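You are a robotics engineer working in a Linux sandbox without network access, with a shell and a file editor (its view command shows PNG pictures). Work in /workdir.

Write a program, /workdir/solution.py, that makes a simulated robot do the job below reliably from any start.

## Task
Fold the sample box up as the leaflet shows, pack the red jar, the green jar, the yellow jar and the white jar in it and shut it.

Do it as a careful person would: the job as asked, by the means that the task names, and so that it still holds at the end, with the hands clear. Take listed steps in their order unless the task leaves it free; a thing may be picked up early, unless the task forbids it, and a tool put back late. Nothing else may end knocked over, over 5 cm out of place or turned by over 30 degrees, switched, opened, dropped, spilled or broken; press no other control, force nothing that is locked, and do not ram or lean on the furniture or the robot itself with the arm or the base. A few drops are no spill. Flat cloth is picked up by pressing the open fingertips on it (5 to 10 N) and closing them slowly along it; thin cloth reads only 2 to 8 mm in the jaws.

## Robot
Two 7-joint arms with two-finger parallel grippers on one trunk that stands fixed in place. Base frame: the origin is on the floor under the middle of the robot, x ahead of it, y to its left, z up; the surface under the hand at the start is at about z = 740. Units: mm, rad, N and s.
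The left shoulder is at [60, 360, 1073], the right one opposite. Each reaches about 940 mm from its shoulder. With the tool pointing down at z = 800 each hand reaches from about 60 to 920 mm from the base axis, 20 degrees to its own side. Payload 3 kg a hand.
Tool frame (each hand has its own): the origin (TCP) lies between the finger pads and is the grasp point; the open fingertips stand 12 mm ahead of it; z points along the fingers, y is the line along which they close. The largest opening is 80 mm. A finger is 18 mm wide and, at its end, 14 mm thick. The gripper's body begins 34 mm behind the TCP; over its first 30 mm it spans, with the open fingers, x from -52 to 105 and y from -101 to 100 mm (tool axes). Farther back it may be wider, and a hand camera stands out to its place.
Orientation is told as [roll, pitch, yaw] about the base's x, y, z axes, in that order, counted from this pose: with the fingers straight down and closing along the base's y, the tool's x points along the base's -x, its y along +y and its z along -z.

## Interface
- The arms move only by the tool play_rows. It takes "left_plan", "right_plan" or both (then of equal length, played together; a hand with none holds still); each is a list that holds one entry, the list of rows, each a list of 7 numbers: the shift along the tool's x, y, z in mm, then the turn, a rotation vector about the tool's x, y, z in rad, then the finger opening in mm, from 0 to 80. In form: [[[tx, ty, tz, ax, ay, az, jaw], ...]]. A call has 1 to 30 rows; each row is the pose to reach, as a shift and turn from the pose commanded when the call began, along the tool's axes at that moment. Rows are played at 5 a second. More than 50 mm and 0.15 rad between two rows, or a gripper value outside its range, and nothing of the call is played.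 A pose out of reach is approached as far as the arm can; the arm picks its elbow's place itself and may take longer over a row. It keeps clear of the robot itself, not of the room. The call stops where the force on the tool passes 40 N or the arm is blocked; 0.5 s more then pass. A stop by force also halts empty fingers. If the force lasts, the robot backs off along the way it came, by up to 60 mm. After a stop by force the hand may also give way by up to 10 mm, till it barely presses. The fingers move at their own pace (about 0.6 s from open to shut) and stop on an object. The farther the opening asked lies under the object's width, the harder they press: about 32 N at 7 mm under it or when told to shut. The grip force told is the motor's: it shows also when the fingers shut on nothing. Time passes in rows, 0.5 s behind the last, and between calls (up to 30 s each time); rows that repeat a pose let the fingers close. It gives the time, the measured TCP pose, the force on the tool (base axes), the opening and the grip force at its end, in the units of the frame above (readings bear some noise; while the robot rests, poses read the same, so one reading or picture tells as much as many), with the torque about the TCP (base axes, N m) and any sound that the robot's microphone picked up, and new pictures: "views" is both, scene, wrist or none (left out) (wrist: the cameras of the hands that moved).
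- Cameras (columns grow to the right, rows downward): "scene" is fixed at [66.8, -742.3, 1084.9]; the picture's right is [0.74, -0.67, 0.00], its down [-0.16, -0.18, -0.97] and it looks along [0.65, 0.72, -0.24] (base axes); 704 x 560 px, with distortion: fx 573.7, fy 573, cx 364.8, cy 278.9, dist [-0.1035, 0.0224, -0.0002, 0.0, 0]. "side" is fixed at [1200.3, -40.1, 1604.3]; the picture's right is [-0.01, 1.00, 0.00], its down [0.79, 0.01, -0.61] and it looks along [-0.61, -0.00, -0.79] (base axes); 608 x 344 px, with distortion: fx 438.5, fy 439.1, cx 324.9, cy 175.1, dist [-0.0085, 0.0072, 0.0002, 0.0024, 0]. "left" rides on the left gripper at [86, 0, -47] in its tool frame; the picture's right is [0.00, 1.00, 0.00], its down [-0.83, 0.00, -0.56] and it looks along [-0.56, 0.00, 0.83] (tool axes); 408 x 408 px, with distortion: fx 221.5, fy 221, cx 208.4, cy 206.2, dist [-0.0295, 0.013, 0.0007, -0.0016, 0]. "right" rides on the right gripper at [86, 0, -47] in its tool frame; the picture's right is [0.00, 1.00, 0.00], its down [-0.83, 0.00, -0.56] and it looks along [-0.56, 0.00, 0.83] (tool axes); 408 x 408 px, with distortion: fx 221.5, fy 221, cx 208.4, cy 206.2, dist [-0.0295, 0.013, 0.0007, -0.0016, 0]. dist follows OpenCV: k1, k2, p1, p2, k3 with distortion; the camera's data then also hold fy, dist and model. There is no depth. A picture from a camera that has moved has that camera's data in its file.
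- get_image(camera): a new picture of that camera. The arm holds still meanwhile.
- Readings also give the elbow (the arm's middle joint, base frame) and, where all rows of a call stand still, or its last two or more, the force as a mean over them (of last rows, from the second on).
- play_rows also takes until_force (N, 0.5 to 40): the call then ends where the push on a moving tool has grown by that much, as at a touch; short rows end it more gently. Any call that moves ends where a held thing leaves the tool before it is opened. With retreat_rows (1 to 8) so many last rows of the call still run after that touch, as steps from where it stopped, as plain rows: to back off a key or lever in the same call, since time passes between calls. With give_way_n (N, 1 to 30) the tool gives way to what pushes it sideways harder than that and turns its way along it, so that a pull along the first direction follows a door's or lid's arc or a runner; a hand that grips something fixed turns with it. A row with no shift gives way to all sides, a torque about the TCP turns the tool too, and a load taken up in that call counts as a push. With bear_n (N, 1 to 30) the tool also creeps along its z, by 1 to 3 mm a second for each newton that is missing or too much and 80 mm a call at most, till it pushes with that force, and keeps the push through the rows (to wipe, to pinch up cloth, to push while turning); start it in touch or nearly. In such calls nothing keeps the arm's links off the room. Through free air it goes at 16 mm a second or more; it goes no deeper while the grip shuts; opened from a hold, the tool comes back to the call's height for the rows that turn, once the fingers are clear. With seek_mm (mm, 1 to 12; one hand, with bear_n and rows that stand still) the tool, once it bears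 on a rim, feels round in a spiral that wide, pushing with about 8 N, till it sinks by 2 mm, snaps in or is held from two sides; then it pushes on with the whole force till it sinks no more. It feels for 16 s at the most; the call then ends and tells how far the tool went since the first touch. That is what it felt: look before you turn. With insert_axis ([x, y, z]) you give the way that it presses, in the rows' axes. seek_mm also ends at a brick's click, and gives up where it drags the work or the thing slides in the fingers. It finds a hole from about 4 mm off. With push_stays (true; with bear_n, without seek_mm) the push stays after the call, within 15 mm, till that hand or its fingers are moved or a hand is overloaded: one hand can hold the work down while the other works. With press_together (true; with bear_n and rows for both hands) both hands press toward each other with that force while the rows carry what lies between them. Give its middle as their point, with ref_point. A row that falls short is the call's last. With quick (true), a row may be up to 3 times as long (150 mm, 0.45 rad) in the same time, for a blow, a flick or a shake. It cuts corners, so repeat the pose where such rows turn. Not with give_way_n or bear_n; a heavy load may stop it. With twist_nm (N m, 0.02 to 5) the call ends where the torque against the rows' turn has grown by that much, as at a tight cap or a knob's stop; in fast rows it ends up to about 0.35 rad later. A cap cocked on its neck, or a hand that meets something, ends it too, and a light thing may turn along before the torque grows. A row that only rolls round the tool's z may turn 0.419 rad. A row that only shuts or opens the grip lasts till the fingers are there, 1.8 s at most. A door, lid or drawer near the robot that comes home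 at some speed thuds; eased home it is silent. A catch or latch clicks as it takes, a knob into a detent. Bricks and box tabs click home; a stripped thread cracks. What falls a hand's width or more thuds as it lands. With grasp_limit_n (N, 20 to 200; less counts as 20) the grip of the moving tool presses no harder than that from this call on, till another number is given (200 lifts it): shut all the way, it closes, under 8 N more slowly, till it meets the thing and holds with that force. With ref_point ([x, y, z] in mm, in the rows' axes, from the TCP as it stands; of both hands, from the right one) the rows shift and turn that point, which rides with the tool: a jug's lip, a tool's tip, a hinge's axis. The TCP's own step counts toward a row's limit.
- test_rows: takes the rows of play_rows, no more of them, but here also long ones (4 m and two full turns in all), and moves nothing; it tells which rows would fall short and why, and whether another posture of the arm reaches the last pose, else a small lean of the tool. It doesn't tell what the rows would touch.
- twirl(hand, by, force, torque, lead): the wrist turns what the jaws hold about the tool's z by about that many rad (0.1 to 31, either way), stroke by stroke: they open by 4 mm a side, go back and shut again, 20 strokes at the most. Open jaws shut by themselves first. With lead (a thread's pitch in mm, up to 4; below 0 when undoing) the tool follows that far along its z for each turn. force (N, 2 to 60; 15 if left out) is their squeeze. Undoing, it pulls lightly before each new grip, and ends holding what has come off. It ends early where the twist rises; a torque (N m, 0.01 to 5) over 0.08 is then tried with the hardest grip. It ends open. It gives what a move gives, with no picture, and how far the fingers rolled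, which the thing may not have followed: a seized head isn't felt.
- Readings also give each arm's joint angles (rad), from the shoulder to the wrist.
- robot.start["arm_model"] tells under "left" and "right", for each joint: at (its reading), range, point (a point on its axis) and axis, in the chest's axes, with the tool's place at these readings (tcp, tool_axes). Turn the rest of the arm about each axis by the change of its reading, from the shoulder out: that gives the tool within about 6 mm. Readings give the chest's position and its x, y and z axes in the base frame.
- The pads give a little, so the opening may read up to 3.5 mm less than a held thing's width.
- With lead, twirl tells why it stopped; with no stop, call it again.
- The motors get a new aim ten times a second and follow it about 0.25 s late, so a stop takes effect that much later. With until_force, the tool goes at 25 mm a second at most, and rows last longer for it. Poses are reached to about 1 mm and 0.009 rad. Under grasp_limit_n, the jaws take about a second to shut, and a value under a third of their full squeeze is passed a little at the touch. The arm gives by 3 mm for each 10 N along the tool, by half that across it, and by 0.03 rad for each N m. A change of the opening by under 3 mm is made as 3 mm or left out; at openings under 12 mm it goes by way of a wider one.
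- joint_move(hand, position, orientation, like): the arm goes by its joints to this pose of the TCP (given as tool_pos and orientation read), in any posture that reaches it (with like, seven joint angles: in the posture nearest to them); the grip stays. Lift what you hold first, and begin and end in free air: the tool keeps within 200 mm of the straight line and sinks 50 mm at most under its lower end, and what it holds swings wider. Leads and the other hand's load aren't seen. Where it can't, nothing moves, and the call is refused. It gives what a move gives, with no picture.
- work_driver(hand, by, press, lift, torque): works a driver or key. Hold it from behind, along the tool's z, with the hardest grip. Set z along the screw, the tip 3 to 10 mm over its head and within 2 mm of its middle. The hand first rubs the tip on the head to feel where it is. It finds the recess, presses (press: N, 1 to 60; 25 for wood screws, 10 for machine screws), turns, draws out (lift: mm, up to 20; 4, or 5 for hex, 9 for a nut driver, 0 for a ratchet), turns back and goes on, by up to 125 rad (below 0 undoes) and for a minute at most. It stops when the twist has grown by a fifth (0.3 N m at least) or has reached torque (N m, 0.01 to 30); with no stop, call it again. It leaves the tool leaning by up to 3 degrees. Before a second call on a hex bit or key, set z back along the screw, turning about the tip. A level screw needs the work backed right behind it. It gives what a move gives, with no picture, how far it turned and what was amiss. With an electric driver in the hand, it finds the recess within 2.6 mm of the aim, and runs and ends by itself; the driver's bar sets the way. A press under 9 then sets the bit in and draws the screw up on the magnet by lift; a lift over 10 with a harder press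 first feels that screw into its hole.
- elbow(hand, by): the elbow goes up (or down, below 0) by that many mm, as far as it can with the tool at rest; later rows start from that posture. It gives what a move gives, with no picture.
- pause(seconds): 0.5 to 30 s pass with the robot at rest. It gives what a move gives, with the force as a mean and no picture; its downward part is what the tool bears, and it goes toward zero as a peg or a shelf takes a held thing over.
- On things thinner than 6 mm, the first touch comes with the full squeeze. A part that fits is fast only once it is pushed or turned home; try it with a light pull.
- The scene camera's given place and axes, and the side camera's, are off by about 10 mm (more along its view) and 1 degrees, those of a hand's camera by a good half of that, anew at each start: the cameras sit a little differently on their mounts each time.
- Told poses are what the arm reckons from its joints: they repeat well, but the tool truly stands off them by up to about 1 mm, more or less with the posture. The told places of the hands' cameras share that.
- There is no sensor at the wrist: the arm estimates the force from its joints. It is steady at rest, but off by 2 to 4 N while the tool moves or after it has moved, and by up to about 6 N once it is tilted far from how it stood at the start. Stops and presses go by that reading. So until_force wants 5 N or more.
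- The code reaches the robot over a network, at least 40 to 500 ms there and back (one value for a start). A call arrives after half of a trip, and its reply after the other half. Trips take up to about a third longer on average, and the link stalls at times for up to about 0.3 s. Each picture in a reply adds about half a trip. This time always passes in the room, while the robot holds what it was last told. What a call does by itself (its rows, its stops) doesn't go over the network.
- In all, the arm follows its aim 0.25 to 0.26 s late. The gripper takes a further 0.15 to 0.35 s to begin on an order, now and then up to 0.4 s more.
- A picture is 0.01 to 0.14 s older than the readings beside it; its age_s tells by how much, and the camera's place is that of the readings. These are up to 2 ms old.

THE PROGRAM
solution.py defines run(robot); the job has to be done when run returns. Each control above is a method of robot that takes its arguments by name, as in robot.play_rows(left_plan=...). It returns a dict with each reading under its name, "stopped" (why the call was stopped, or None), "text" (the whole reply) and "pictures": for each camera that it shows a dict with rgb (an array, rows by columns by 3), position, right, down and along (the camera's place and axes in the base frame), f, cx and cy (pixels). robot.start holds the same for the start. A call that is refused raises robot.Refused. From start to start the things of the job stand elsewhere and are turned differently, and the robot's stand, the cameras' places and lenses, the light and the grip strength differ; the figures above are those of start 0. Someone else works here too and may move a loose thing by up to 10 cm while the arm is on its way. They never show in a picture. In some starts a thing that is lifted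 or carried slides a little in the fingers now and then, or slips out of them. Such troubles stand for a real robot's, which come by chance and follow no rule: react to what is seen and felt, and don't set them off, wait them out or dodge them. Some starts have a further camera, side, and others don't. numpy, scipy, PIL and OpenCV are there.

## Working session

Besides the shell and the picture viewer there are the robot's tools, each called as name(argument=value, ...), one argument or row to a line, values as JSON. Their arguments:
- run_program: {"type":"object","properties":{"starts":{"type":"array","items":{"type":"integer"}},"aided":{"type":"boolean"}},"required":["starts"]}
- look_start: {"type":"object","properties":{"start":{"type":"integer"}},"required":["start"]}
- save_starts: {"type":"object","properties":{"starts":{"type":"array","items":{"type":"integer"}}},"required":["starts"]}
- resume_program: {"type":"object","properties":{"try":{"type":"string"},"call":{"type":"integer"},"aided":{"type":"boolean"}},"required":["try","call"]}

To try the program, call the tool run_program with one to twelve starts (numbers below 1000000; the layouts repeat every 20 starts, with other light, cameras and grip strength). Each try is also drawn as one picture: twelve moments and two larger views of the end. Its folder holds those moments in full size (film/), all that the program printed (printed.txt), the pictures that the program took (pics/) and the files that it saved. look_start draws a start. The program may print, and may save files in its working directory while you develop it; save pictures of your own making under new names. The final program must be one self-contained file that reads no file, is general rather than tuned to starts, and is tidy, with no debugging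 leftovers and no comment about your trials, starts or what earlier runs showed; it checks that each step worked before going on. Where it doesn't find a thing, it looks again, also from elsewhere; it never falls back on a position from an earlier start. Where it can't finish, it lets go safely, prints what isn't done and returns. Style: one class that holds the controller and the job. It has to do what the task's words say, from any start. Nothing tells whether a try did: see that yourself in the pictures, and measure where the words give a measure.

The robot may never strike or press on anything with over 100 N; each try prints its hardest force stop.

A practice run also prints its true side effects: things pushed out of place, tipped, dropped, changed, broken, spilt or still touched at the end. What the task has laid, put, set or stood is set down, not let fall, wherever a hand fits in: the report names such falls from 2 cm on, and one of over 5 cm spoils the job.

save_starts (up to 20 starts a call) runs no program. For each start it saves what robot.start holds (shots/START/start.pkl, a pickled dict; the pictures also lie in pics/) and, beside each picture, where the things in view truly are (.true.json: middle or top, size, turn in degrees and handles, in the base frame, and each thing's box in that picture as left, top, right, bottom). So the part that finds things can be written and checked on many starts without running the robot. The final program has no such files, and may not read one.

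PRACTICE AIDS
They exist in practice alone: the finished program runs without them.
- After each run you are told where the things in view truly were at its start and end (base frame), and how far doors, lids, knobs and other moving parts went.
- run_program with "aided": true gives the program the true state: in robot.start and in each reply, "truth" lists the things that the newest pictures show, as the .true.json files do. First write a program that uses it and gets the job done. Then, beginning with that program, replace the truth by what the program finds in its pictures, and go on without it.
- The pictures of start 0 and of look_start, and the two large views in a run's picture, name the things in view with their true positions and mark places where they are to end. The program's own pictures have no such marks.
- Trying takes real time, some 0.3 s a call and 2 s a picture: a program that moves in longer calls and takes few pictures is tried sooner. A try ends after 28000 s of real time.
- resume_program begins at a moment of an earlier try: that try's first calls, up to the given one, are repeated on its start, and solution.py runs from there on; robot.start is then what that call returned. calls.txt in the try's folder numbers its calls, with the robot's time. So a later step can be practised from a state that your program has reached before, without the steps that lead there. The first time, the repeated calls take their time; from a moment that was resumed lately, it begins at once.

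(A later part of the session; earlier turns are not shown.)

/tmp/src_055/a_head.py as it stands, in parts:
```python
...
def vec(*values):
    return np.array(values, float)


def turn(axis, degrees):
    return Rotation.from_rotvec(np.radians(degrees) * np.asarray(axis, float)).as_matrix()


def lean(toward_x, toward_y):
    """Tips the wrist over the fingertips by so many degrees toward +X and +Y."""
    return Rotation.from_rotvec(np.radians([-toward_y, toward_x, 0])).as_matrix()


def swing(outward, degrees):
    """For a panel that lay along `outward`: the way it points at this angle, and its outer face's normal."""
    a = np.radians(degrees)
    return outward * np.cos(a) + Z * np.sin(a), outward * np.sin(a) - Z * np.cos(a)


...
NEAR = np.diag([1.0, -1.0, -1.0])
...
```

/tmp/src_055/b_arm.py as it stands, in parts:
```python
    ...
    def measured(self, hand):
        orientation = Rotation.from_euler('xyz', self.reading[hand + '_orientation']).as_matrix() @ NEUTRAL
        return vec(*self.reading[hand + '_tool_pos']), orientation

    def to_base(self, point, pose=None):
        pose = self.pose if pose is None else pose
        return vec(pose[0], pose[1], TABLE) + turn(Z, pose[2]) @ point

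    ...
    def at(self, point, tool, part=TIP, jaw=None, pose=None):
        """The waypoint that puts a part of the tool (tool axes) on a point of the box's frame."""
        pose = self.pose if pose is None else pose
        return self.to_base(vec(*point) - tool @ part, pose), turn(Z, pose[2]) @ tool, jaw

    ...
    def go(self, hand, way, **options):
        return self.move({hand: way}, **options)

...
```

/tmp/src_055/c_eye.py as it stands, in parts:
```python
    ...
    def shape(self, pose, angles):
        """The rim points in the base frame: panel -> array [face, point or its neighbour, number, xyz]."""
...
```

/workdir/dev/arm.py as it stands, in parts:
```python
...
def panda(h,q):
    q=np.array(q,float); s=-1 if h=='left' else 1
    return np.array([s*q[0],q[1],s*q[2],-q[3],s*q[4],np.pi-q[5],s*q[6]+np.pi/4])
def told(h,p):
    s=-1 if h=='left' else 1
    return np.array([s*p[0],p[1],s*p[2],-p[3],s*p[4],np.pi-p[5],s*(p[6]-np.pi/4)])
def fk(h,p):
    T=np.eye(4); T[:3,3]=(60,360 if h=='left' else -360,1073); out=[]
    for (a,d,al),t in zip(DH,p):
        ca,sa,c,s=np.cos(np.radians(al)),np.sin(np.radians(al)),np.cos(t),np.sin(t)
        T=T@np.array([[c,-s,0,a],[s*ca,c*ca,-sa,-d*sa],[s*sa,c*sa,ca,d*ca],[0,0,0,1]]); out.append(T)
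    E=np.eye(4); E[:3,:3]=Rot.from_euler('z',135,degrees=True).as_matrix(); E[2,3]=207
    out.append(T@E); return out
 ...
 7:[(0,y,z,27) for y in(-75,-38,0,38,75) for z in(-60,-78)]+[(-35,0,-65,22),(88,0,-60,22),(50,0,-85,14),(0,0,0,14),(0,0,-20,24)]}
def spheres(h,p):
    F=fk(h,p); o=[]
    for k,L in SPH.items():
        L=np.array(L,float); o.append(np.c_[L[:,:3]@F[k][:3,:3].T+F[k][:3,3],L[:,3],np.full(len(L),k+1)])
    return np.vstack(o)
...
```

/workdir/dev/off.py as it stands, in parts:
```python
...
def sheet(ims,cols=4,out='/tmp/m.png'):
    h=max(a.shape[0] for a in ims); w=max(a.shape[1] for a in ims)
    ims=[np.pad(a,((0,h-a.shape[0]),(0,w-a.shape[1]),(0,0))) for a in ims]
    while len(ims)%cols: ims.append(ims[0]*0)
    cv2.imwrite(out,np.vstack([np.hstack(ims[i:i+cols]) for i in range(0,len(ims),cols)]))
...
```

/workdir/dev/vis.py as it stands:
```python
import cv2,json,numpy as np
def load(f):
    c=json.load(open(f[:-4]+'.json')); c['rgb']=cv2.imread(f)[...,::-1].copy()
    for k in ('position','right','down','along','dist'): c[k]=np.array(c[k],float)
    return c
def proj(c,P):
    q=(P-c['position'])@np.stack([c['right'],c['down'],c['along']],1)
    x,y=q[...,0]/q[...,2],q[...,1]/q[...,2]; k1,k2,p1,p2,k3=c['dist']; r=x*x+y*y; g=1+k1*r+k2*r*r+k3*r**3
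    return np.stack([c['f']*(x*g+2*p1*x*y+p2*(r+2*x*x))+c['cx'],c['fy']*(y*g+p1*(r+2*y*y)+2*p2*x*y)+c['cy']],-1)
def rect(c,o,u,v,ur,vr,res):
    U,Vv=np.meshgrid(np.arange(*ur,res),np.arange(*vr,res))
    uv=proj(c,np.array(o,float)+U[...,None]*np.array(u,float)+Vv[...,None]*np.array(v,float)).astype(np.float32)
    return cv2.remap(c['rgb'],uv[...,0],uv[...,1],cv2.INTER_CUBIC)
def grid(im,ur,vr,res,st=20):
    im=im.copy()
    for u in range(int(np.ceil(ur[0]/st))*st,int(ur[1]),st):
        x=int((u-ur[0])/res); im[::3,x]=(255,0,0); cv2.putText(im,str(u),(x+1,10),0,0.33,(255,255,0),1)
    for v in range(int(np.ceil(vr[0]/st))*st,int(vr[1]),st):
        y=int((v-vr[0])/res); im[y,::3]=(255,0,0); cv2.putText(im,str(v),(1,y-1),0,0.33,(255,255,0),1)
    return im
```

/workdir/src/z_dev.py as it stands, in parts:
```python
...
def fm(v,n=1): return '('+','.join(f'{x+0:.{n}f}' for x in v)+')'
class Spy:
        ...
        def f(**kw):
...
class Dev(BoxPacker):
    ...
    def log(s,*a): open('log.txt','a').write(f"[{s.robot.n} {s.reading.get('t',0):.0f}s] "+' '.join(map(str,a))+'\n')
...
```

```bash
cd /workdir && cat > dev/selfc.py <<'E'
import sys; sys.path.insert(0,'/workdir/dev')
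from arm import *
np.set_printoptions(precision=0,suppress=True,linewidth=200)
def selfgap(h,q):
    p=panda(h,q); S=spheres(h,p); a=S[S[:,4]<=3]; b=S[S[:,4]>=5]
    a=a[a[:,4]<=2]
    D=np.linalg.norm(a[:,None,:3]-b[None,:,:3],axis=-1)-a[:,None,3]-b[None,:,3]; i,j=np.unravel_index(D.argmin(),D.shape)
    return round(D[i,j]),a[i],b[j],fk(h,p)[4][:3,3]
if __name__=='__main__':
  for q in ([-0.363,0.463,0.817,2.784,1.162,-0.154,-2.327],(-0.68,0.23,0.61,2.91,1.26,0.23,-2.91),(0.28,0.22,-0.30,2.85,1.38,0.42,-2.95),(-0.30,0.25,0.01,2.95,0.05,-0.06,-1.91),(0.94,0.45,-0.86,2.85,1.62,0.34,-3.06),(-0.21,0.30,0.11,2.67,2.25,0.18,-2.35)):
    print(q,*selfgap('right',q))
  print(spheres('right',panda('right',[-0.363,0.463,0.817,2.784,1.162,-0.154,-2.327]))[17:])
  print(spheres('left',panda('left',[0.499,0.867,0.314,1.745,-0.122,0.401,-0.798]))[17:])
E
python3 dev/selfc.py
```

```text
[-0.363, 0.463, 0.817, 2.784, 1.162, -0.154, -2.327] 106 [ 131. -387. 1225.   57.    2.] [ 320. -290. 1178.   55.    5.] [ 298. -221.  970.]
(-0.68, 0.23, 0.61, 2.91, 1.26, 0.23, -2.91) 80 [  60. -360.  783.   85.    1.] [ 245. -399.  821.   27.    8.] [ 299. -369.  988.]
(0.28, 0.22, -0.3, 2.85, 1.38, 0.42, -2.95) 97 [  96. -350. 1239.   57.    2.] [ 302. -354. 1208.   55.    5.] [ 320. -369.  989.]
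(-0.3, 0.25, 0.01, 2.95, 0.05, -0.06, -1.91) 83 [ 100. -372. 1238.   57.    2.] [ 281. -426. 1190.   55.    5.] [ 269. -422.  971.]
(0.94, 0.45, -0.86, 2.85, 1.62, 0.34, -3.06) 97 [ 104. -300. 1226.   57.    2.] [ 307. -290. 1178.   55.    5.] [ 313. -362.  971.]
(-0.21, 0.3, 0.11, 2.67, 2.25, 0.18, -2.35) 122 [ 109. -370. 1235.   57.    2.] [ 339. -394. 1203.   55.    5.] [ 378. -391.  987.]
[[ 319. -200.  974.   50.    5.]
 [ 356. -164.  982.   48.    5.]
 [ 320. -290. 1178.   55.    5.]
 [ 353. -241. 1148.   42.    5.]
 [ 369. -209. 1114.   30.    5.]
 [ 369. -196. 1087.   30.    5.]
 [ 370. -183. 1059.   32.    5.]
 [ 368. -173. 1031.   36.    5.]
 [ 298. -221.  970.   48.    6.]
 [ 330. -252.  964.   48.    6.]
 [ 361. -289.  992.   45.    6.]
 [ 361. -282.  958.   45.    6.]
 [ 361. -278.  938.   45.    6.]
 [ 362. -266.  884.   45.    7.]
 [ 411. -266.  877.   28.    7.]
 [ 430. -266.  875.   24.    7.]
 [ 437. -253.  814.   27.    8.]
 [ 437. -257.  832.   27.    8.]
 [ 400. -252.  814.   27.    8.]
 [ 400. -256.  831.   27.    8.]
 [ 362. -251.  814.   27.    8.]
 [ 362. -255.  831.   27.    8.]
 [ 324. -250.  814.   27.    8.]
 [ 324. -254.  831.   27.    8.]
 [ 287. -249.  813.   27.    8.]
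 [ 287. -253.  831.   27.    8.]
 [ 363. -218.  826.   22.    8.]
 [ 360. -337.  795.   22.    8.]
 [ 361. -305.  828.   14.    8.]
 [ 363. -239.  755.   14.    8.]
 [ 363. -243.  775.   24.    8.]]
[[ 489.   -9.  937.   50.    5.]
 [ 526.   26.  929.   48.    5.]
 [ 408.   79. 1124.   55.    5.]
 [ 456.   95. 1082.   42.    5.]
 [ 487.   94. 1045.   30.    5.]
 [ 499.   83. 1019.   30.    5.]
 [ 511.   71.  993.   32.    5.]
 [ 520.   58.  968.   36.    5.]
 [ 468.  -29.  943.   48.    6.]
 [ 499.  -61.  950.   48.    6.]
 [ 530.  -82.  992.   45.    6.]
 [ 529.  -90.  958.   45.    6.]
 [ 529.  -95.  938.   45.    6.]
 [ 529. -109.  885.   45.    7.]
 [ 480. -109.  878.   28.    7.]
 [ 461. -109.  875.   24.    7.]
 [ 454. -124.  815.   27.    8.]
 [ 454. -120.  832.   27.    8.]
 [ 491. -125.  815.   27.    8.]
 [ 491. -121.  832.   27.    8.]
 [ 529. -126.  815.   27.    8.]
 [ 529. -122.  833.   27.    8.]
 [ 567. -127.  815.   27.    8.]
 [ 567. -123.  833.   27.    8.]
 [ 604. -128.  815.   27.    8.]
 [ 604. -123.  833.   27.    8.]
 [ 528. -159.  828.   22.    8.]
 [ 531.  -41.  794.   22.    8.]
 [ 530.  -71.  827.   14.    8.]
 [ 529. -141.  757.   14.    8.]
 [ 529. -136.  776.   24.    8.]]
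```

```bash
cd /workdir && grep -n "roll_front\|raise_front\|find_edge\|lift_edge\|close_wall" runs/056_start44/trace.txt | sed -n '/^2[0-9][0-9]:/,$p' | cut -d: -f2- | awk '$1>=195 && $1<=228' | cut -c1-175; echo ...; awk '$1>=360 && $1<=380' runs/056_start44/trace.txt | cut -c1-175; grep "== roll" runs/056_start4[34]/log.txt
```

```text
200 424.9 play_rows play<touch<find_edge L(47.7,-202.7,12.8)F(-0,-3,1)w0q0.2 R(87.5,47.4,42.5)F(1,-0,1)w3q0.3 stopped in row 11 (left hand): the force on the tool changed by a
201 427.0 play_rows play<touch<find_edge L(47.4,-200.7,12.7)F(-1,-3,2)w0q0.2 R(87.6,49.2,43.0)F(1,0,0)w3q0.3 stopped in row 5 (left hand): the force on the tool changed by as 
202 428.3 play_rows play<lift_edge<raise_front L(47.5,-199.8,12.4)F(-1,-5,2)w0q0.2 R(87.5,50.1,42.9)F(1,2,1)w3q0.3  
203 434.8 play_rows play<lift_edge<raise_front L(46.8,-151.8,97.0)F(2,-1,2)w0q0.3 R(87.6,49.2,42.8)F(-0,-1,1)w3q0.3  
204 436.3 play_rows play<lift_edge<raise_front L(46.8,-173.6,101.0)F(-0,0,1)w0q0.3 R(87.6,49.2,42.8)F(-0,-1,1)w3q0.3  
205 437.4 play_rows play<raise_front<roll_front L(47.0,-214.9,97.2)F(2,-0,0)w0q0.3 R(87.6,47.0,42.8)F(-0,-1,0)w3q0.3  
206 438.5 play_rows play<raise_front<roll_front L(47.1,-216.8,81.4)F(1,-2,3)w0q0.3 R(87.6,46.4,42.9)F(-0,-1,0)w3q0.3  
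207 440.4 play_rows play<raise_front<roll_front L(48.1,-214.0,25.7)F(-0,-1,2)w0q0.2 R(87.6,46.5,42.9)F(-0,-1,0)w3q0.3  
208 444.5 play_rows play<raise_front<roll_front L(47.4,-157.5,101.5)F(1,-4,2)w64q0.3 R(87.7,46.8,42.8)F(-0,2,0)w3q0.3  
209 451.1 play_rows play<raise_front<roll_front L(-1.5,-66.3,72.3)F(1,-1,1)w64q0.2 R(87.5,46.5,42.9)F(-0,-1,1)w3q0.3  
210 453.0 play_rows play<close_wall<roll_front L(-1.6,-66.6,64.5)F(-1,-0,-0)w61q0.2 R(87.5,46.5,42.9)F(-1,-1,1)w3q0.3  
211 454.7 play_rows play<close_wall<roll_front L(-1.7,-66.6,58.5)F(-1,-1,-1)w61q0.2 R(87.5,46.5,42.9)F(-0,-1,1)w3q0.3  
212 456.6 play_rows play<close_wall<roll_front L(-1.0,-62.9,52.8)F(-1,-3,0)w53q0.2 R(87.5,46.5,42.9)F(-1,-1,1)w3q0.3  
213 458.5 play_rows play<close_wall<roll_front L(-0.9,-58.9,47.1)F(-1,-3,2)w42q0.2 R(87.5,46.5,42.9)F(-1,-1,1)w3q0.3  
214 460.1 play_rows play<close_wall<roll_front L(-1.5,-59.9,41.1)F(-0,-2,2)w40q0.2 R(87.5,46.5,42.9)F(-1,-1,1)w3q0.3  
215 461.9 play_rows play<close_wall<roll_front L(-1.0,-61.6,35.6)F(0,-2,2)w36q0.2 R(87.5,46.5,42.9)F(-1,-1,1)w3q0.3  
216 463.6 play_rows play<close_wall<roll_front L(-0.8,-63.5,30.7)F(-1,-2,1)w33q0.2 R(87.6,46.5,42.9)F(-0,-1,1)w3q0.3  
217 465.7 play_rows play<close_wall<roll_front L(-1.1,-66.2,27.3)F(-1,-1,3)w26q0.2 R(87.5,46.5,42.9)F(-1,-1,1)w3q0.3  
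218 467.3 play_rows play<seat_tabs<close_wall L(-0.5,-68.2,27.9)F(-0,-1,3)w22q0.2 R(87.6,46.5,42.9)F(-0,-1,1)w3q0.3  
219 469.1 play_rows play<seat_tabs<close_wall L(-0.6,-70.0,27.8)F(-0,-2,3)w18q0.2 R(87.6,46.5,42.9)F(-1,-1,1)w3q0.3  
220 470.8 play_rows play<seat_tabs<close_wall L(-1.0,-72.3,27.8)F(-1,-3,2)w15q0.2 R(87.5,46.5,42.9)F(-1,-1,1)w3q0.3  
221 472.5 play_rows play<seat_tabs<close_wall L(-1.4,-73.8,28.8)F(-1,-1,2)w11q0.2 R(87.6,46.5,42.9)F(-1,-1,1)w3q0.3  
222 474.6 play_rows play<seat_tabs<close_wall L(-1.6,-74.4,29.8)F(-0,-1,2)w0q0.2 R(87.5,46.5,42.9)F(-1,-2,1)w3q0.3  
223 477.1 play_rows play<seat_tabs<close_wall L(-0.7,-73.6,24.8)F(1,0,3)w0q0.2 R(87.6,46.6,42.9)F(-0,-1,1)w3q0.3  
225 485.3 play_rows play<seat_tabs<close_wall L(-1.2,-74.7,15.5)F(2,-2,9)w8q0.2 R(87.6,46.6,42.9)F(-0,-1,1)w3q0.3  
227 490.8 play_rows play<seat_tabs<close_wall L(-0.8,-68.2,27.7)F(1,-2,-0)w22q0.2 R(87.5,46.4,42.9)F(-0,-1,2)w3q0.3  
228 492.4 play_rows play<seat_tabs<close_wall L(-1.3,-70.5,27.8)F(1,-2,0)w19q0.2 R(87.5,46.5,42.9)F(-0,-1,2)w3q0.3  
...
360 807.0 play_rows play<roll_front<a L(47.9,-214.5,121.2)F(-1,-1,2)w0q0.1 R(1.4,246.0,152.0)F(1,-1,-0)w80q0.1  
361 809.3 play_rows play<pinch_near_side<roll_front L(47.6,-214.8,121.4)F(-1,-2,2)w0q0.1 R(105.7,81.0,101.2)F(-1,-0,1)w36q0.4  
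362 None get_image photos<check_unmoved<pinch_near_side<roll_front<a   
363 811.7 play_rows play<pinch_near_side<roll_front L(47.7,-214.7,121.5)F(-1,-2,2)w0q0.1 R(94.4,45.9,41.4)F(-1,0,2)w36q0.4  
364 813.9 play_rows play<grip<pinch_near_side L(47.6,-214.7,121.4)F(-0,-2,2)w0q0.1 R(94.4,46.0,41.5)F(-1,0,1)w3q0.4  
365 816.2 play_rows play<pinch_near_side<roll_front L(47.5,-214.7,121.4)F(-0,-2,2)w0q0.1 R(87.8,46.3,42.2)F(1,-0,1)w3q0.4  
366 817.6 play_rows play<raise_front<roll_front L(47.6,-216.7,81.8)F(0,-1,1)w0q0.1 R(87.9,46.1,42.3)F(1,-1,1)w3q0.4  
367 819.7 play_rows play<raise_front<roll_front L(47.3,-214.0,25.6)F(-0,-0,1)w0q0.1 R(87.8,46.2,42.2)F(1,-1,1)w3q0.4  
368 823.7 play_rows play<raise_front<roll_front L(48.0,-156.6,101.5)F(0,-3,0)w64q0.1 R(87.8,46.4,42.3)F(0,1,2)w3q0.4  
369 830.2 play_rows play<raise_front<roll_front L(0.2,-64.0,77.4)F(3,2,9)w65q0.1 R(87.5,46.0,42.2)F(-1,-1,0)w3q0.4  
370 832.1 play_rows play<close_wall<roll_front L(0.1,-65.1,67.4)F(1,1,8)w62q0.1 R(87.3,46.0,42.1)F(-2,-1,1)w3q0.4  
371 833.8 play_rows play<close_wall<roll_front L(0.2,-63.7,63.5)F(2,3,9)w62q0.1 R(86.7,46.0,42.2)F(-3,-1,1)w3q0.4  
372 835.6 play_rows play<close_wall<roll_front L(0.1,-60.9,60.2)F(4,-3,17)w55q0.1 R(87.0,45.9,42.1)F(-2,-1,1)w3q0.4  
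373 837.5 play_rows play<close_wall<roll_front L(-1.2,-58.0,56.8)F(5,-10,21)w42q0.1 R(87.2,47.4,42.2)F(-2,2,1)w3q0.4  
374 839.3 play_rows play<close_wall<roll_front L(-1.4,-57.1,51.6)F(2,-4,20)w40q0.1 R(87.2,47.4,42.2)F(-2,2,1)w3q0.4  
375 841.0 play_rows play<close_wall<roll_front L(0.4,-61.1,36.5)F(-1,-2,4)w36q0.1 R(87.6,46.3,42.0)F(0,0,1)w3q0.4  
376 842.7 play_rows play<close_wall<roll_front L(0.3,-63.2,31.4)F(-0,-3,5)w32q0.1 R(87.6,46.3,42.0)F(0,0,1)w3q0.4  
377 844.4 play_rows play<close_wall<roll_front L(-0.2,-65.7,28.8)F(-0,-2,5)w26q0.1 R(87.5,46.3,42.0)F(-1,1,1)w3q0.4  
378 846.0 play_rows play<seat_tabs<close_wall L(0.2,-68.0,28.0)F(-0,-2,2)w22q0.1 R(87.6,46.2,42.0)F(0,0,1)w3q0.4  
379 847.7 play_rows play<seat_tabs<close_wall L(0.4,-69.0,28.5)F(-1,-1,3)w20q0.1 R(87.5,46.1,42.0)F(-1,-1,1)w3q0.4  
380 849.4 play_rows play<seat_tabs<close_wall L(-0.2,-70.7,29.3)F(1,0,3)w17q0.1 R(87.4,45.7,42.1)F(-1,-2,2)w3q0.4  
runs/056_start43/log.txt:[200 352s] == roll the front wall over the ears 
runs/056_start43/log.txt:[262 476s] == roll the front wall over the ears 1
runs/056_start43/log.txt:[315 583s] == roll the front wall over the ears 2
runs/056_start44/log.txt:[190 402s] == roll the front wall over the ears 
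runs/056_start44/log.txt:[253 550s] == roll the front wall over the ears 1
runs/056_start44/log.txt:[306 676s] == roll the front wall over the ears 2
runs/056_start44/log.txt:[359 801s] == roll the front wall over the ears 3
```

```bash
cd /workdir && python3 - <<'E'
import sys; sys.path.insert(0,'dev')
from off import *
import glob,re
for run,calls in (('056_start44',(190,253,306,359)),('056_start43',(200,262,315))):
    tr=[l.split() for l in open(f'runs/{run}/trace.txt')]
    imgs=[int(t[0]) for t in tr if t[2]=='get_image']
    fs=[f for f in sorted(glob.glob(f'runs/{run}/pics/*.png')) if not f.split('/')[-1].startswith('000')]
    m=dict(zip(imgs,fs)); print(len(imgs),len(fs))
    globals().setdefault('ims',[])
    for c in calls:
        for k in (c-1,c): ims.append(cv2.imread(m[k]))
sheet(ims,4)
E
cat > dev/P <<'E'
#!/usr/bin/env python3
# P run call call ... -> sheet of the pictures taken at those calls
import sys,glob,cv2,numpy as np
run=sys.argv[1]
imgs=[int(l.split()[0]) for l in open(f'/workdir/runs/{run}/trace.txt') if l.split()[2]=='get_image']
fs=[f for f in sorted(glob.glob(f'/workdir/runs/{run}/pics/*.png')) if not f.split('/')[-1].startswith('000')]
m=dict(zip(imgs,fs[-len(imgs):]))
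ims=[cv2.imread(m[int(c)]) for c in sys.argv[2:]]
h=max(a.shape[0] for a in ims); w=max(a.shape[1] for a in ims); cols=min(4,len(ims))
ims=[np.pad(a,((0,h-a.shape[0]),(0,w-a.shape[1]),(0,0))) for a in ims]
while len(ims)%cols: ims.append(ims[0]*0)
cv2.imwrite('/tmp/m.png',np.vstack([np.hstack(ims[i:i+cols]) for i in range(0,len(ims),cols)]))
E
chmod +x dev/P
```

```text
90 90
87 87
```

View /tmp/m.png

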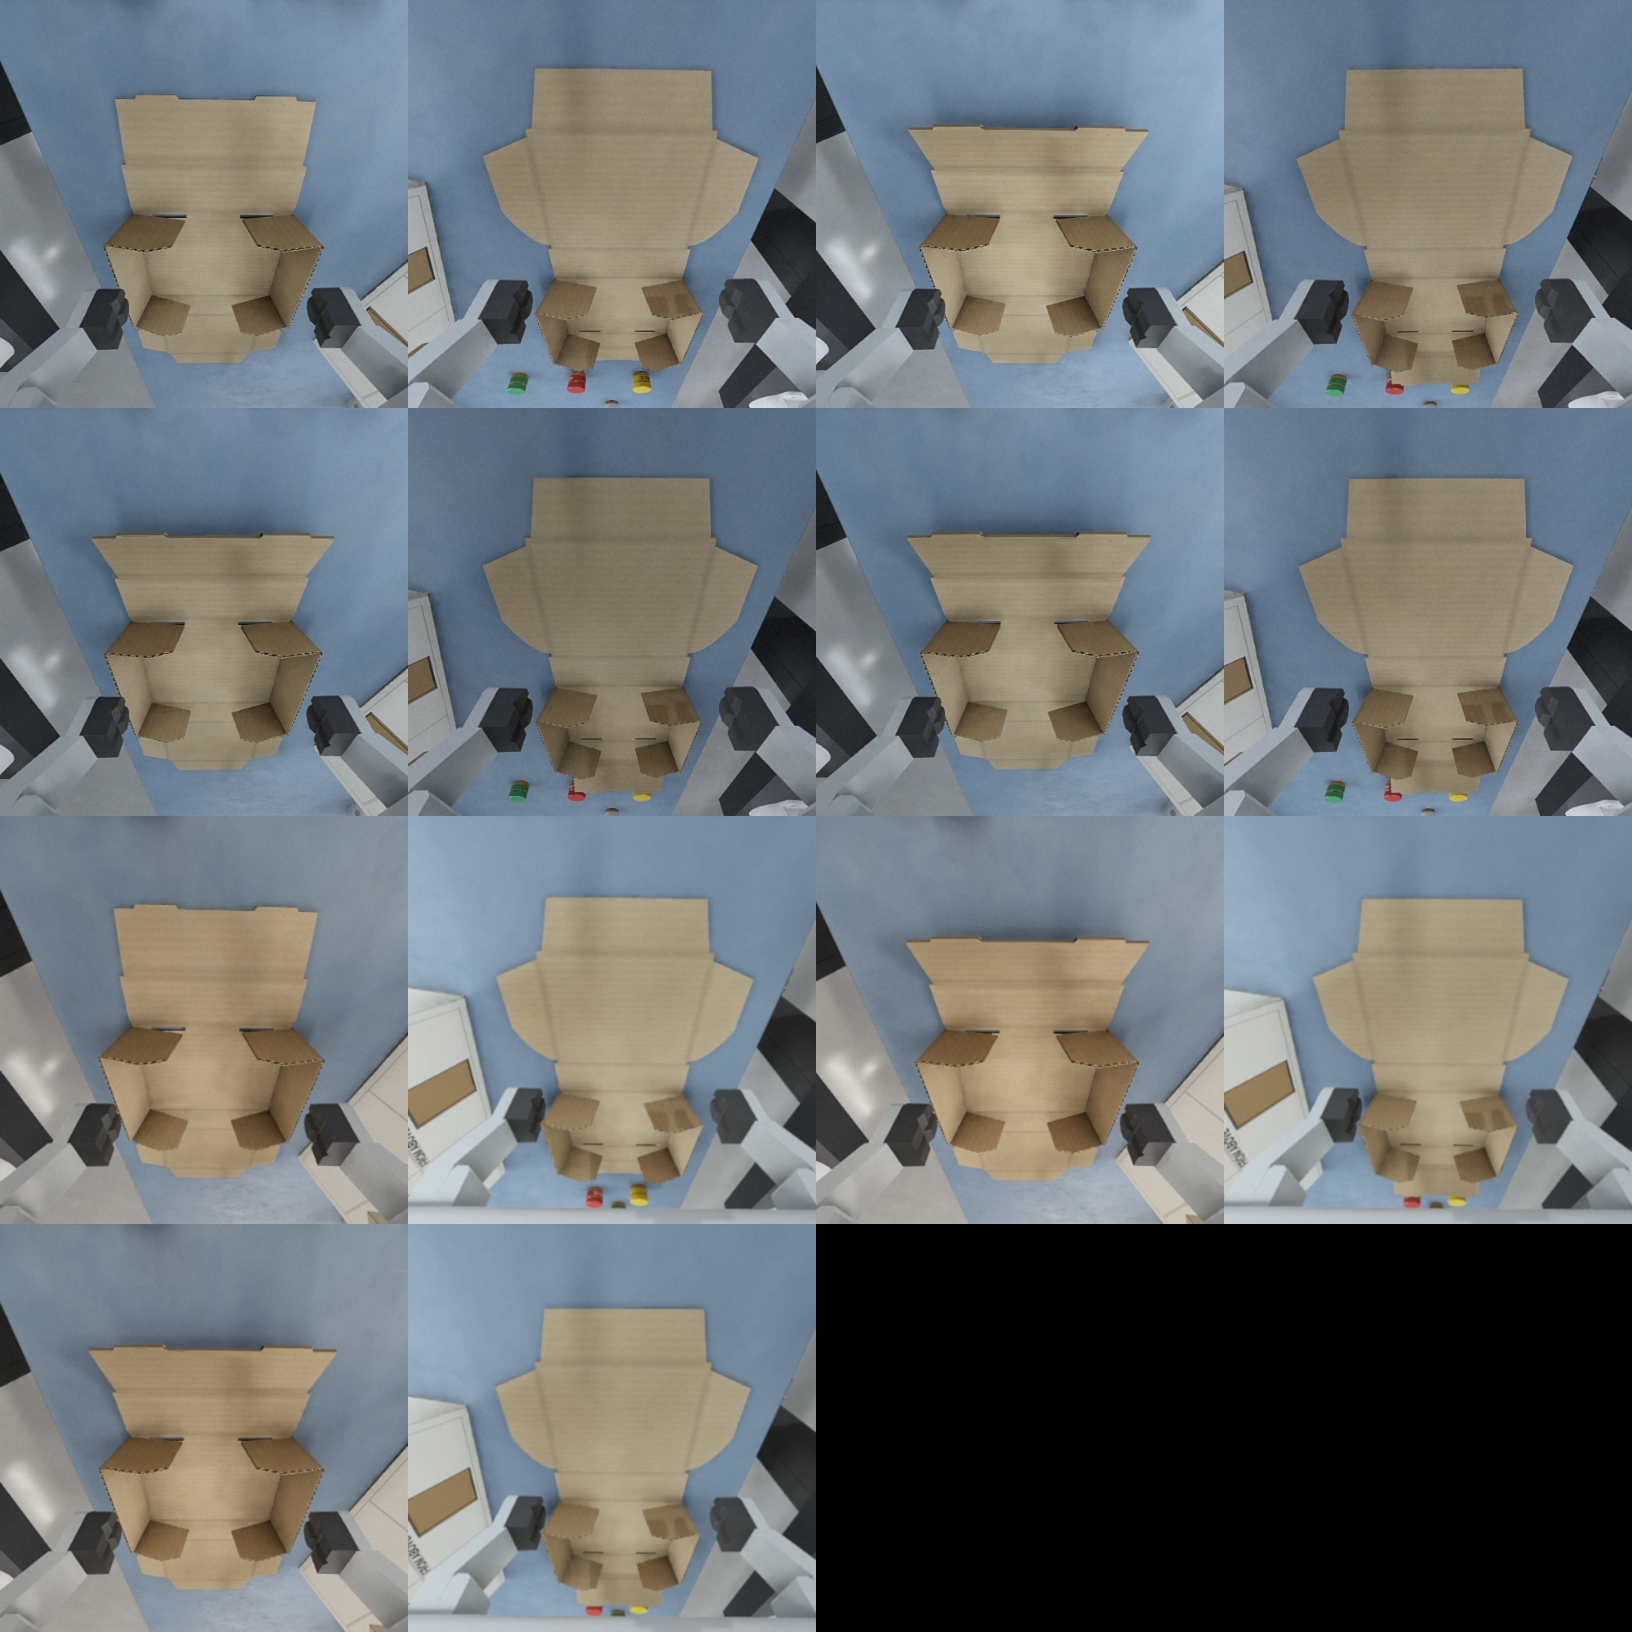

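```bash
cd /workdir && awk '$1>=190 && $1<=200' runs/056_start44/trace.txt | cut -c1-175; ls runs/056_start44/state_*|tr '\n' ' '; dev/x runs/056_start44/state_190.pkl <<'E'
N=('front wall','wall top','inner wall','left front ear','right front ear')
s.holder='right'; s.push=0; s.held_at=s.measured('right')[0]
s.pose=vec(*s.to_base(Y*1.0)[:2],s.pose[2])
def pose(x, y, z, jaw):
    return s.at((x, y, z), NEAR, vec(0, -jaw / 2 - 14, 12), jaw)
tr(s,'lifted',*N)
s.go('left', s.at((48, -215, 85), NEAR))
s.go('left', pose(48, -203, 70, 0))
s.go('left', pose(48, -200, 14, 0), step=12)
tr(s,'under',*N)
for a in range(16, 73, 4):
    _, y, z = vec(0, -76.5, -15.5) + (114 - 0.05 * a) * swing(-Y, a)[0]
    s.go('left',pose(48, y, z, np.interp(a, (32, 60), (0, 64))),step=8)
    tr(s,f'a{a} {y:.0f} {z:.0f}',*N)
E
```

```text
190 None get_image photos<perch<look<look<succeeds   
191 407.1 play_rows play<roll_front<a L(46.6,-215.5,122.1)F(0,1,1)w0q0.3 R(-0.3,245.2,151.8)F(1,-1,0)w80q0.0  
192 409.2 play_rows play<pinch_near_side<roll_front L(47.4,-215.9,122.1)F(1,1,0)w0q0.3 R(111.1,81.2,100.3)F(-2,1,1)w36q0.3  
193 None get_image photos<check_unmoved<pinch_near_side<roll_front<a   
194 411.8 play_rows play<pinch_near_side<roll_front L(47.3,-215.8,122.1)F(1,1,0)w0q0.3 R(96.3,45.8,41.0)F(-1,0,1)w36q0.3  
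195 414.1 play_rows play<grip<pinch_near_side L(47.3,-215.8,122.1)F(1,1,0)w0q0.3 R(96.3,46.0,41.2)F(-1,0,1)w3q0.3  
196 416.4 play_rows play<pinch_near_side<roll_front L(47.3,-215.8,122.1)F(1,1,0)w0q0.3 R(87.5,46.7,42.6)F(1,-0,1)w3q0.3  
197 418.1 play_rows play<settle<find_edge L(47.1,-213.8,32.1)F(-1,-1,1)w0q0.2 R(87.5,46.7,42.7)F(0,-0,1)w3q0.3  
198 419.8 play_rows play<settle<find_edge L(48.2,-213.4,14.6)F(1,-1,0)w0q0.2 R(87.5,46.7,42.6)F(1,-0,1)w3q0.3  
199 421.8 play_rows play<find_edge<lift_edge L(47.6,-212.9,12.5)F(1,-0,2)w0q0.2 R(87.5,46.6,42.6)F(1,-0,1)w3q0.3  
200 424.9 play_rows play<touch<find_edge L(47.7,-202.7,12.8)F(-0,-3,1)w0q0.2 R(87.5,47.4,42.5)F(1,-0,1)w3q0.3 stopped in row 11 (left hand): the force on the tool changed by a
runs/056_start44/state_013.pkl runs/056_start44/state_025.pkl runs/056_start44/state_054.pkl runs/056_start44/state_066.pkl runs/056_start44/state_096.pkl runs/056_start44/state_108.pkl runs/056_start44/state_125.pkl runs/056_start44/state_142.pkl runs/056_start44/state_167.pkl runs/056_start44/state_190.pkl runs/056_start44/state_253.pkl runs/056_start44/state_306.pkl runs/056_start44/state_359.pkl runs/056_start44/state_395.pkl runs/056_start44/state_406.pkl runs/056_start44/state_434.pkl runs/056_start44/state_445.pkl runs/056_start44/state_472.pkl runs/056_start44/state_502.pkl runs/056_start44/state_521.pkl runs/056_start44/state_542.pkl runs/056_start44/state_563.pkl runs/056_start44/state_584.pkl runs/056_start44/state_623.pkl 
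```

resume_program(
  try="056_start44",
  call=204,
  aided=true,
)

```text
start 44: the program ran to its end; ended at 471 s after 35 calls; force stops 0; side effects: sample box inner is still touched; sample box right side is still touched; picture: runs/059_start44/film.png
truly, at the start (base frame, mm): sample box middle [493.0, -123.0, 741.0], turned -171.0 degrees; red jar middle [601.0, 144.0, 755.0], turned 68.0 degrees; sample box inside top [493.0, -124.0, 743.0], turned -171.0 degrees; green jar middle [733.0, 152.0, 755.0], turned -144.0 degrees; yellow jar middle [458.0, 145.0, 755.0], turned -33.0 degrees; white jar middle [527.0, 349.0, 755.0], turned -173.0 degrees; box leaflet middle [854.0, -175.0, 873.0], turned -107.0 degrees; sample box left back ear middle [620.0, -207.0, 741.0], turned to 0.0 degrees (shut 90.0, open 0.0); sample box left lid wing middle [625.0, -309.0, 741.0], turned to 0.0 degrees (shut 90.0, open 0.0); sample box left side middle [605.0, -105.0, 741.0], turned to -0.0 degrees (shut 90.0, open 0.0); sample box back wall middle [509.0, -225.0, 741.0], turned to -0.0 degrees (shut 90.0, open 0.0); sample box lid middle [524.0, -322.0, 741.0], turned to 0.0 degrees (shut 90.0, open 0.0); sample box left front ear middle [589.0, -4.0, 741.0], turned to -0.0 degrees (shut 90.0, open 0.0); sample box inner wall middle [468.0, 38.0, 741.0], turned to -0.0 degrees (shut 90.0, open 0.0); sample box lid flap middle [538.0, -414.0, 741.0], turned to 0.0 degrees (shut 90.0, open 0.0); sample box wall top middle [473.0, 9.0, 741.0], turned to -0.0 degrees (shut 90.0, open 0.0)
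truly, at the end (base frame, mm): sample box middle [511.0, -131.0, 742.0], turned 180.0 degrees; red jar middle [601.0, 144.0, 755.0], turned 68.0 degrees; sample box inside top [511.0, -132.0, 743.0], turned 180.0 degrees; green jar middle [733.0, 152.0, 755.0], turned -144.0 degrees; yellow jar middle [458.0, 145.0, 755.0], turned -33.0 degrees; white jar middle [527.0, 349.0, 755.0], turned -173.0 degrees; sample box right back ear middle [453.0, -205.0, 769.0], turned to 86.5 degrees (shut 90.0, open 0.0); sample box right side middle [424.0, -130.0, 768.0], turned to 88.8 degrees (shut 90.0, open 0.0); sample box inner wall middle [511.0, -15.0, 805.0], turned to 12.7 degrees (shut 90.0, open 0.0); sample box wall top middle [511.0, -11.0, 776.0], turned to 50.5 degrees (shut 90.0, open 0.0); sample box back wall middle [510.0, -234.0, 742.0], turned to -0.2 degrees (shut 90.0, open 0.0); sample box right front ear middle [453.0, -56.0, 769.0], turned to 87.2 degrees (shut 90.0, open 0.0); sample box front wall middle [511.0, -32.0, 757.0], turned to 35.9 degrees (shut 90.0, open 0.0); sample box left back ear middle [575.0, -206.0, 774.0], turned to 86.7 degrees (shut 90.0, open 0.0); sample box left front ear middle [576.0, -55.0, 774.0], turned to 85.5 degrees (shut 90.0, open 0.0); sample box right lid wing middle [407.0, -335.0, 742.0], turned to 0.2 degrees (shut 90.0, open 0.0)
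truly, parts that move: sample box left back ear turns from 90 (shut) to 0 (open) degrees: 0 at the start, -0.4 to 147.3 on the way, 86.7 at the end; sample box left lid wing turns from 90 (shut) to 0 (open) degrees: 0 at the start, 0 to 0.2 on the way, 0.2 at the end; sample box left side turns from 90 (shut) to 0 (open) degrees: -0 at the start, -0 to 134.6 on the way, 76.4 at the end; sample box back wall turns from 90 (shut) to 0 (open) degrees: -0 at the start, -0.6 to -0 on the way, -0.2 at the end; sample box lid turns from 90 (shut) to 0 (open) degrees: 0 at the start, 0 to 0.1 on the way, 0 at the end; sample box left front ear turns from 90 (shut) to 0 (open) degrees: -0 at the start, -0.4 to 145.8 on the way, 85.5 at the end; sample box inner wall turns from 90 (shut) to 0 (open) degrees: -0 at the start, -1.5 to 14 on the way, 12.7 at the end; sample box lid flap turns from 90 (shut) to 0 (open) degrees: 0 at the start, 0 to 0.1 on the way, 0.1 at the end
```

```bash
cd /workdir && cat runs/059_start44/log.txt | cut -c1-170
```

```text
[1 436s] lifted fw=6.2 wt=6.3 iw=-1.5 lfe=85.5 rfe=87.3 L(46.7,-174.4,101.1)F(-0,0,1)w0.0 R(87.6,48.2,42.7)F(-0,-1,1)w2.6
[5 442s] under fw=6.3 wt=6.3 iw=-1.5 lfe=85.5 rfe=87.3 L(48.6,-214.1,26.0)F(1,-0,1)w0.0 R(87.7,48.2,42.8)F(-1,-0,1)w2.6
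[7 443s] a16 -185 16 fw=6.5 wt=6.3 iw=-1.2 lfe=85.5 rfe=87.3 L(47.9,-200.0,27.7)F(2,-3,2)w0.0 R(87.7,48.6,42.8)F(-1,1,2)w2.6
[9 445s] a20 -183 23 fw=8.8 wt=8.6 iw=0.3 lfe=85.5 rfe=87.3 L(48.0,-197.5,35.5)F(2,-5,1)w0.0 R(87.8,48.9,42.9)F(-1,2,1)w2.6
[11 447s] a24 -180 30 fw=10.3 wt=11.0 iw=1.9 lfe=85.5 rfe=87.3 L(48.4,-194.9,42.5)F(2,-6,1)w0.0 R(87.9,49.4,42.9)F(-1,2,1)w2.6
[13 448s] a28 -176 37 fw=12.2 wt=13.7 iw=3.8 lfe=85.5 rfe=87.3 L(48.0,-191.6,49.9)F(1,-5,2)w0.0 R(87.8,49.6,43.0)F(-0,3,1)w2.6
[15 450s] a32 -172 44 fw=13.1 wt=17.1 iw=6.2 lfe=85.5 rfe=87.3 L(47.9,-187.2,56.6)F(1,-6,3)w0.0 R(87.8,49.8,43.0)F(-0,4,1)w2.6
[17 452s] a36 -167 50 fw=12.0 wt=23.3 iw=10.9 lfe=85.5 rfe=87.3 L(48.2,-187.3,63.3)F(0,-7,4)w9.2 R(87.8,49.6,43.0)F(0,4,1)w2.6
[19 454s] a40 -162 56 fw=14.0 wt=25.6 iw=12.2 lfe=85.5 rfe=87.2 L(48.0,-186.9,68.7)F(-0,-6,4)w17.8 R(87.7,49.9,43.1)F(-0,4,2)w2.6
[21 457s] a44 -157 62 fw=15.8 wt=29.5 iw=13.4 lfe=85.5 rfe=87.2 L(48.1,-185.7,74.6)F(-0,-7,4)w27.3 R(87.8,49.7,43.0)F(0,4,2)w2.6
[23 459s] a48 -151 67 fw=18.1 wt=33.7 iw=13.1 lfe=85.5 rfe=87.2 L(48.2,-184.2,80.1)F(0,-6,3)w35.9 R(87.8,49.4,42.9)F(-0,3,2)w2.6
[25 461s] a52 -145 72 fw=20.0 wt=37.6 iw=13.7 lfe=85.5 rfe=87.2 L(48.0,-182.6,84.6)F(0,-6,4)w45.3 R(87.8,49.2,42.9)F(-0,2,1)w2.6
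[27 463s] a56 -139 77 fw=23.1 wt=40.5 iw=14.0 lfe=85.5 rfe=87.2 L(48.3,-180.8,89.5)F(0,-5,3)w55.0 R(87.7,48.7,42.8)F(0,3,1)w2.6
[29 465s] a60 -132 81 fw=25.8 wt=44.1 iw=13.3 lfe=85.5 rfe=87.2 L(48.8,-178.7,93.1)F(-0,-4,3)w63.8 R(87.8,48.4,42.7)F(0,2,1)w2.6
[31 467s] a64 -125 84 fw=28.4 wt=47.6 iw=13.0 lfe=85.5 rfe=87.2 L(48.5,-171.5,95.9)F(1,-5,3)w63.8 R(87.7,48.5,42.7)F(0,2,1)w2.6
[33 469s] a68 -118 87 fw=32.2 wt=49.0 iw=12.9 lfe=85.5 rfe=87.2 L(48.0,-164.7,99.3)F(0,-5,4)w63.8 R(87.5,48.5,42.8)F(-0,1,1)w2.6
[35 470s] a72 -111 89 fw=35.9 wt=50.5 iw=12.7 lfe=85.5 rfe=87.2 L(48.8,-157.9,101.5)F(0,-5,2)w63.8 R(87.8,48.3,42.7)F(0,1,1)w2.6
[35 470s] end
```

```bash
cd /workdir && python3 - <<'E'
s=open('dev/arm.py').read()
s=s.replace("""def spheres(h,p):
    F=fk(h,p); o=[]""","""def spheres(h,p):
    if h=='left':
        S=spheres('right',panda('right',told('left',p))); S[:,1]*=-1; return S
    F=fk(h,p); o=[]""")
open('dev/arm.py','w').write(s)
E
python3 dev/arm.py <(cat runs/057_start41/joints.txt runs/057_start41/joints.txt) | head -1
dev/x runs/056_start42/state_157.pkl <<'E'
s.holder='left'; s.push=22; s.held_at=s.measured('left')[0]
fingers = np.array([(9 * a, 14 * b, 0) for a in (-1, 1) for b in (-1, 1)]); sy=1
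def pose(a, up=0, sx=1):
    along, normal = (turn(Z, sx * sy * a) @ way for way in (sy * Y, sx * X))
    tool = lean(sx * np.interp(a, (45, 100), (17, 0)), sy * np.interp(a, (-10, 40), (8, 16))) @ NEAR
    corners = fingers @ tool.T
    height = np.interp(a, (30, 60, 100), (5, 9, 18)) + up - corners[:, 2].min()
    return s.at(vec(sx * 88, sy * 73.2, height) + 38 * along + (1.5 - (corners @ normal).min()) * normal, tool, jaw=0)
def q(tag): s.log(tag,fm(s.reading['right_joint angles'],2),fm(s.reading['right_elbow'],0))
q('start')
s.go('right', pose(-18, 75)); q('over')
s.go('right', pose(-18), step=15); q('down')
s.go('right', [pose(a) for a in np.linspace(-5, 150, 20)], step=12); q('swept')
print(s.reading['text'])
s.go('right', [pose(a) for a in np.linspace(-5, 150, 20)[5:]], step=12); q('swept')
print(s.reading['text'][-500:])
E
```

```text
1 L [-0.5   0.87 -0.31 -1.75  0.12  2.74  1.58] [ 529. -141.  757.] R [-0.36  0.46  0.82 -2.78  1.16  3.3  -1.54] [ 363. -239.  755.] 3 5 5
```

resume_program(
  try="056_start42",
  call=169,
  aided=true,
)

```text
start 42: the program ran to its end; ended at 333 s after 4 calls; force stops 1, the hardest at 40 N; side effects: sample box inner is still touched; sample box right back ear is still touched; picture: runs/060_start42/film.png
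truly, at the start (base frame, mm): sample box middle [470.0, -57.0, 741.0], turned 180.0 degrees; red jar middle [502.0, 349.0, 755.0], turned -162.0 degrees; sample box inside top [470.0, -58.0, 743.0], turned 180.0 degrees; green jar middle [417.0, 248.0, 755.0], turned 177.0 degrees; yellow jar middle [497.0, 210.0, 755.0], turned -104.0 degrees; white jar middle [342.0, 332.0, 755.0], turned 156.0 degrees; sample box left side middle [583.0, -58.0, 741.0], turned to -0.0 degrees (shut 90.0, open 0.0); sample box back wall middle [469.0, -160.0, 741.0], turned to -0.0 degrees (shut 90.0, open 0.0); sample box front wall middle [471.0, 47.0, 741.0], turned to -0.0 degrees (shut 90.0, open 0.0); sample box left back ear middle [582.0, -160.0, 741.0], turned to 0.0 degrees (shut 90.0, open 0.0); sample box left front ear middle [584.0, 45.0, 741.0], turned to -0.0 degrees (shut 90.0, open 0.0); sample box wall top middle [471.0, 76.0, 741.0], turned to -0.0 degrees (shut 90.0, open 0.0); sample box right side middle [357.0, -56.0, 741.0], turned to -0.0 degrees (shut 90.0, open 0.0); sample box inner wall middle [471.0, 106.0, 741.0], turned to -0.0 degrees (shut 90.0, open 0.0); sample box right back ear middle [356.0, -159.0, 741.0], turned to 0.0 degrees (shut 90.0, open 0.0); sample box right front ear middle [358.0, 47.0, 741.0], turned to -0.0 degrees (shut 90.0, open 0.0)
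truly, at the end (base frame, mm): sample box middle [478.0, -63.0, 742.0], turned -179.0 degrees; red jar middle [502.0, 349.0, 755.0], turned -162.0 degrees; sample box inside top [478.0, -64.0, 743.0], turned -179.0 degrees; green jar middle [417.0, 248.0, 755.0], turned 177.0 degrees; yellow jar middle [497.0, 210.0, 755.0], turned -104.0 degrees; white jar middle [342.0, 332.0, 755.0], turned 156.0 degrees; sample box inner wall middle [476.0, 100.0, 741.0], turned to 0.4 degrees (shut 90.0, open 0.0); sample box right back ear middle [398.0, -113.0, 772.0], turned to 145.2 degrees (shut 90.0, open 0.0); sample box wall top middle [476.0, 71.0, 741.0], turned to -0.4 degrees (shut 90.0, open 0.0); sample box front wall middle [477.0, 41.0, 741.0], turned to -0.0 degrees (shut 90.0, open 0.0); sample box right side middle [382.0, -64.0, 766.0], turned to 68.9 degrees (shut 90.0, open 0.0); sample box back wall middle [479.0, -166.0, 742.0], turned to -0.0 degrees (shut 90.0, open 0.0); sample box left front ear middle [570.0, 41.0, 767.0], turned to -0.6 degrees (shut 90.0, open 0.0); sample box right front ear middle [381.0, 39.0, 766.0], turned to 0.0 degrees (shut 90.0, open 0.0); sample box left back ear middle [544.0, -137.0, 775.0], turned to 85.5 degrees (shut 90.0, open 0.0); sample box left side middle [571.0, -61.0, 767.0], turned to 74.8 degrees (shut 90.0, open 0.0)
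truly, parts that move: sample box left side turns from 90 (shut) to 0 (open) degrees: -0 at the start, -0 to 132.3 on the way, 74.8 at the end; sample box back wall turns from 90 (shut) to 0 (open) degrees: -0 at the start, -0.3 to -0 on the way, -0 at the end; sample box front wall turns from 90 (shut) to 0 (open) degrees: -0 at the start, -0 to 0.2 on the way, -0 at the end; sample box left back ear turns from 90 (shut) to 0 (open) degrees: 0 at the start, 0 to 145.3 on the way, 85.5 at the end; sample box left front ear turns from 90 (shut) to 0 (open) degrees: -0 at the start, -0.7 to -0 on the way, -0.6 at the end; sample box wall top turns from 90 (shut) to 0 (open) degrees: -0 at the start, -0.4 to -0 on the way, -0.4 at the end; sample box right side turns from 90 (shut) to 0 (open) degrees: -0 at the start, -0 to 133.1 on the way, 68.9 at the end; sample box inner wall turns from 90 (shut) to 0 (open) degrees: -0 at the start, -0 to 0.5 on the way, 0.4 at the end
t: 327.8
left_tool_pos: [478.9, 96.3, 756.6]
left_orientation: [0.002, -0.202, -1.566]
left_wrist_force: [-2.3, -0.7, 20.6]
left_still pressing with: 22
left_torque: [0.11, 0.16, 0.29]
left_gripper_width: 79.8
left_gripper_force: 0.1
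left_joint angles: [0.038, 0.56, 0.412, 2.419, -0.229, 0.124, -0.956]
left_elbow: [291.1, 318.1, 1299.9]
right_tool_pos: [422.4, -113.2, 773.6]
right_orientation: [0.281, 0.002, 0.002]
right_wrist_force: [1.8, -1.7, -2.9]
right_torque: [0.26, 0.18, -0.07]
right_gripper_width: 0.0
right_gripper_force: 21.8
right_joint angles: [-0.159, 0.48, 0.595, 2.635, -0.147, -0.002, 0.515]
right_elbow: [270.9, -347.0, 1322.1]
right joints allow a turn about the tool's z of: [2.443, -5.061]
chest position: [-0.2, 0.1, 1073.0]
chest axes: [[1.0, 0.0, 0.0003], [0.0, 1.0, 0.0001], [-0.0003, -0.0001, 1.0]]
stops so far: 3, the hardest at 40 N
 -113.4, 772.9]
right_orientation: [0.279, -0.002, 0.0]
right_wrist_force: [1.4, -3.0, 0.0]
right_torque: [0.3, -0.07, 0.0]
right_gripper_width: 0.0
right_gripper_force: 22.0
right_joint angles: [-0.161, 0.485, 0.583, 2.634, -0.227, -0.007, 0.581]
right_elbow: [273.0, -349.0, 1320.1]
right joints allow a turn about the tool's z of: [2.443, -5.061]
chest position: [-0.2, 0.1, 1073.0]
chest axes: [[1.0, 0.0, 0.0003], [0.0, 1.0, 0.0001], [-0.0003, -0.0001, 1.0]]
stops so far: 3, the hardest at 40 N
```

```bash
cd /workdir && cat runs/060_start42/log.txt | cut -c1-250
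```

```text
[0 319s] start (-0.09,0.36,0.41,2.31,0.31,0.58,0.04) (245,-343,1342)
[1 321s] over (0.04,0.11,0.73,2.98,0.66,-0.30,0.09) (154,-301,1380)
[2 323s] down (0.34,0.48,0.33,2.90,0.39,-0.57,0.24) (253,-264,1318)
[3 328s] swept (-0.16,0.48,0.59,2.63,-0.15,-0.00,0.52) (271,-347,1322)
[4 333s] swept (-0.16,0.48,0.58,2.63,-0.23,-0.01,0.58) (273,-349,1320)
[4 333s] end
```

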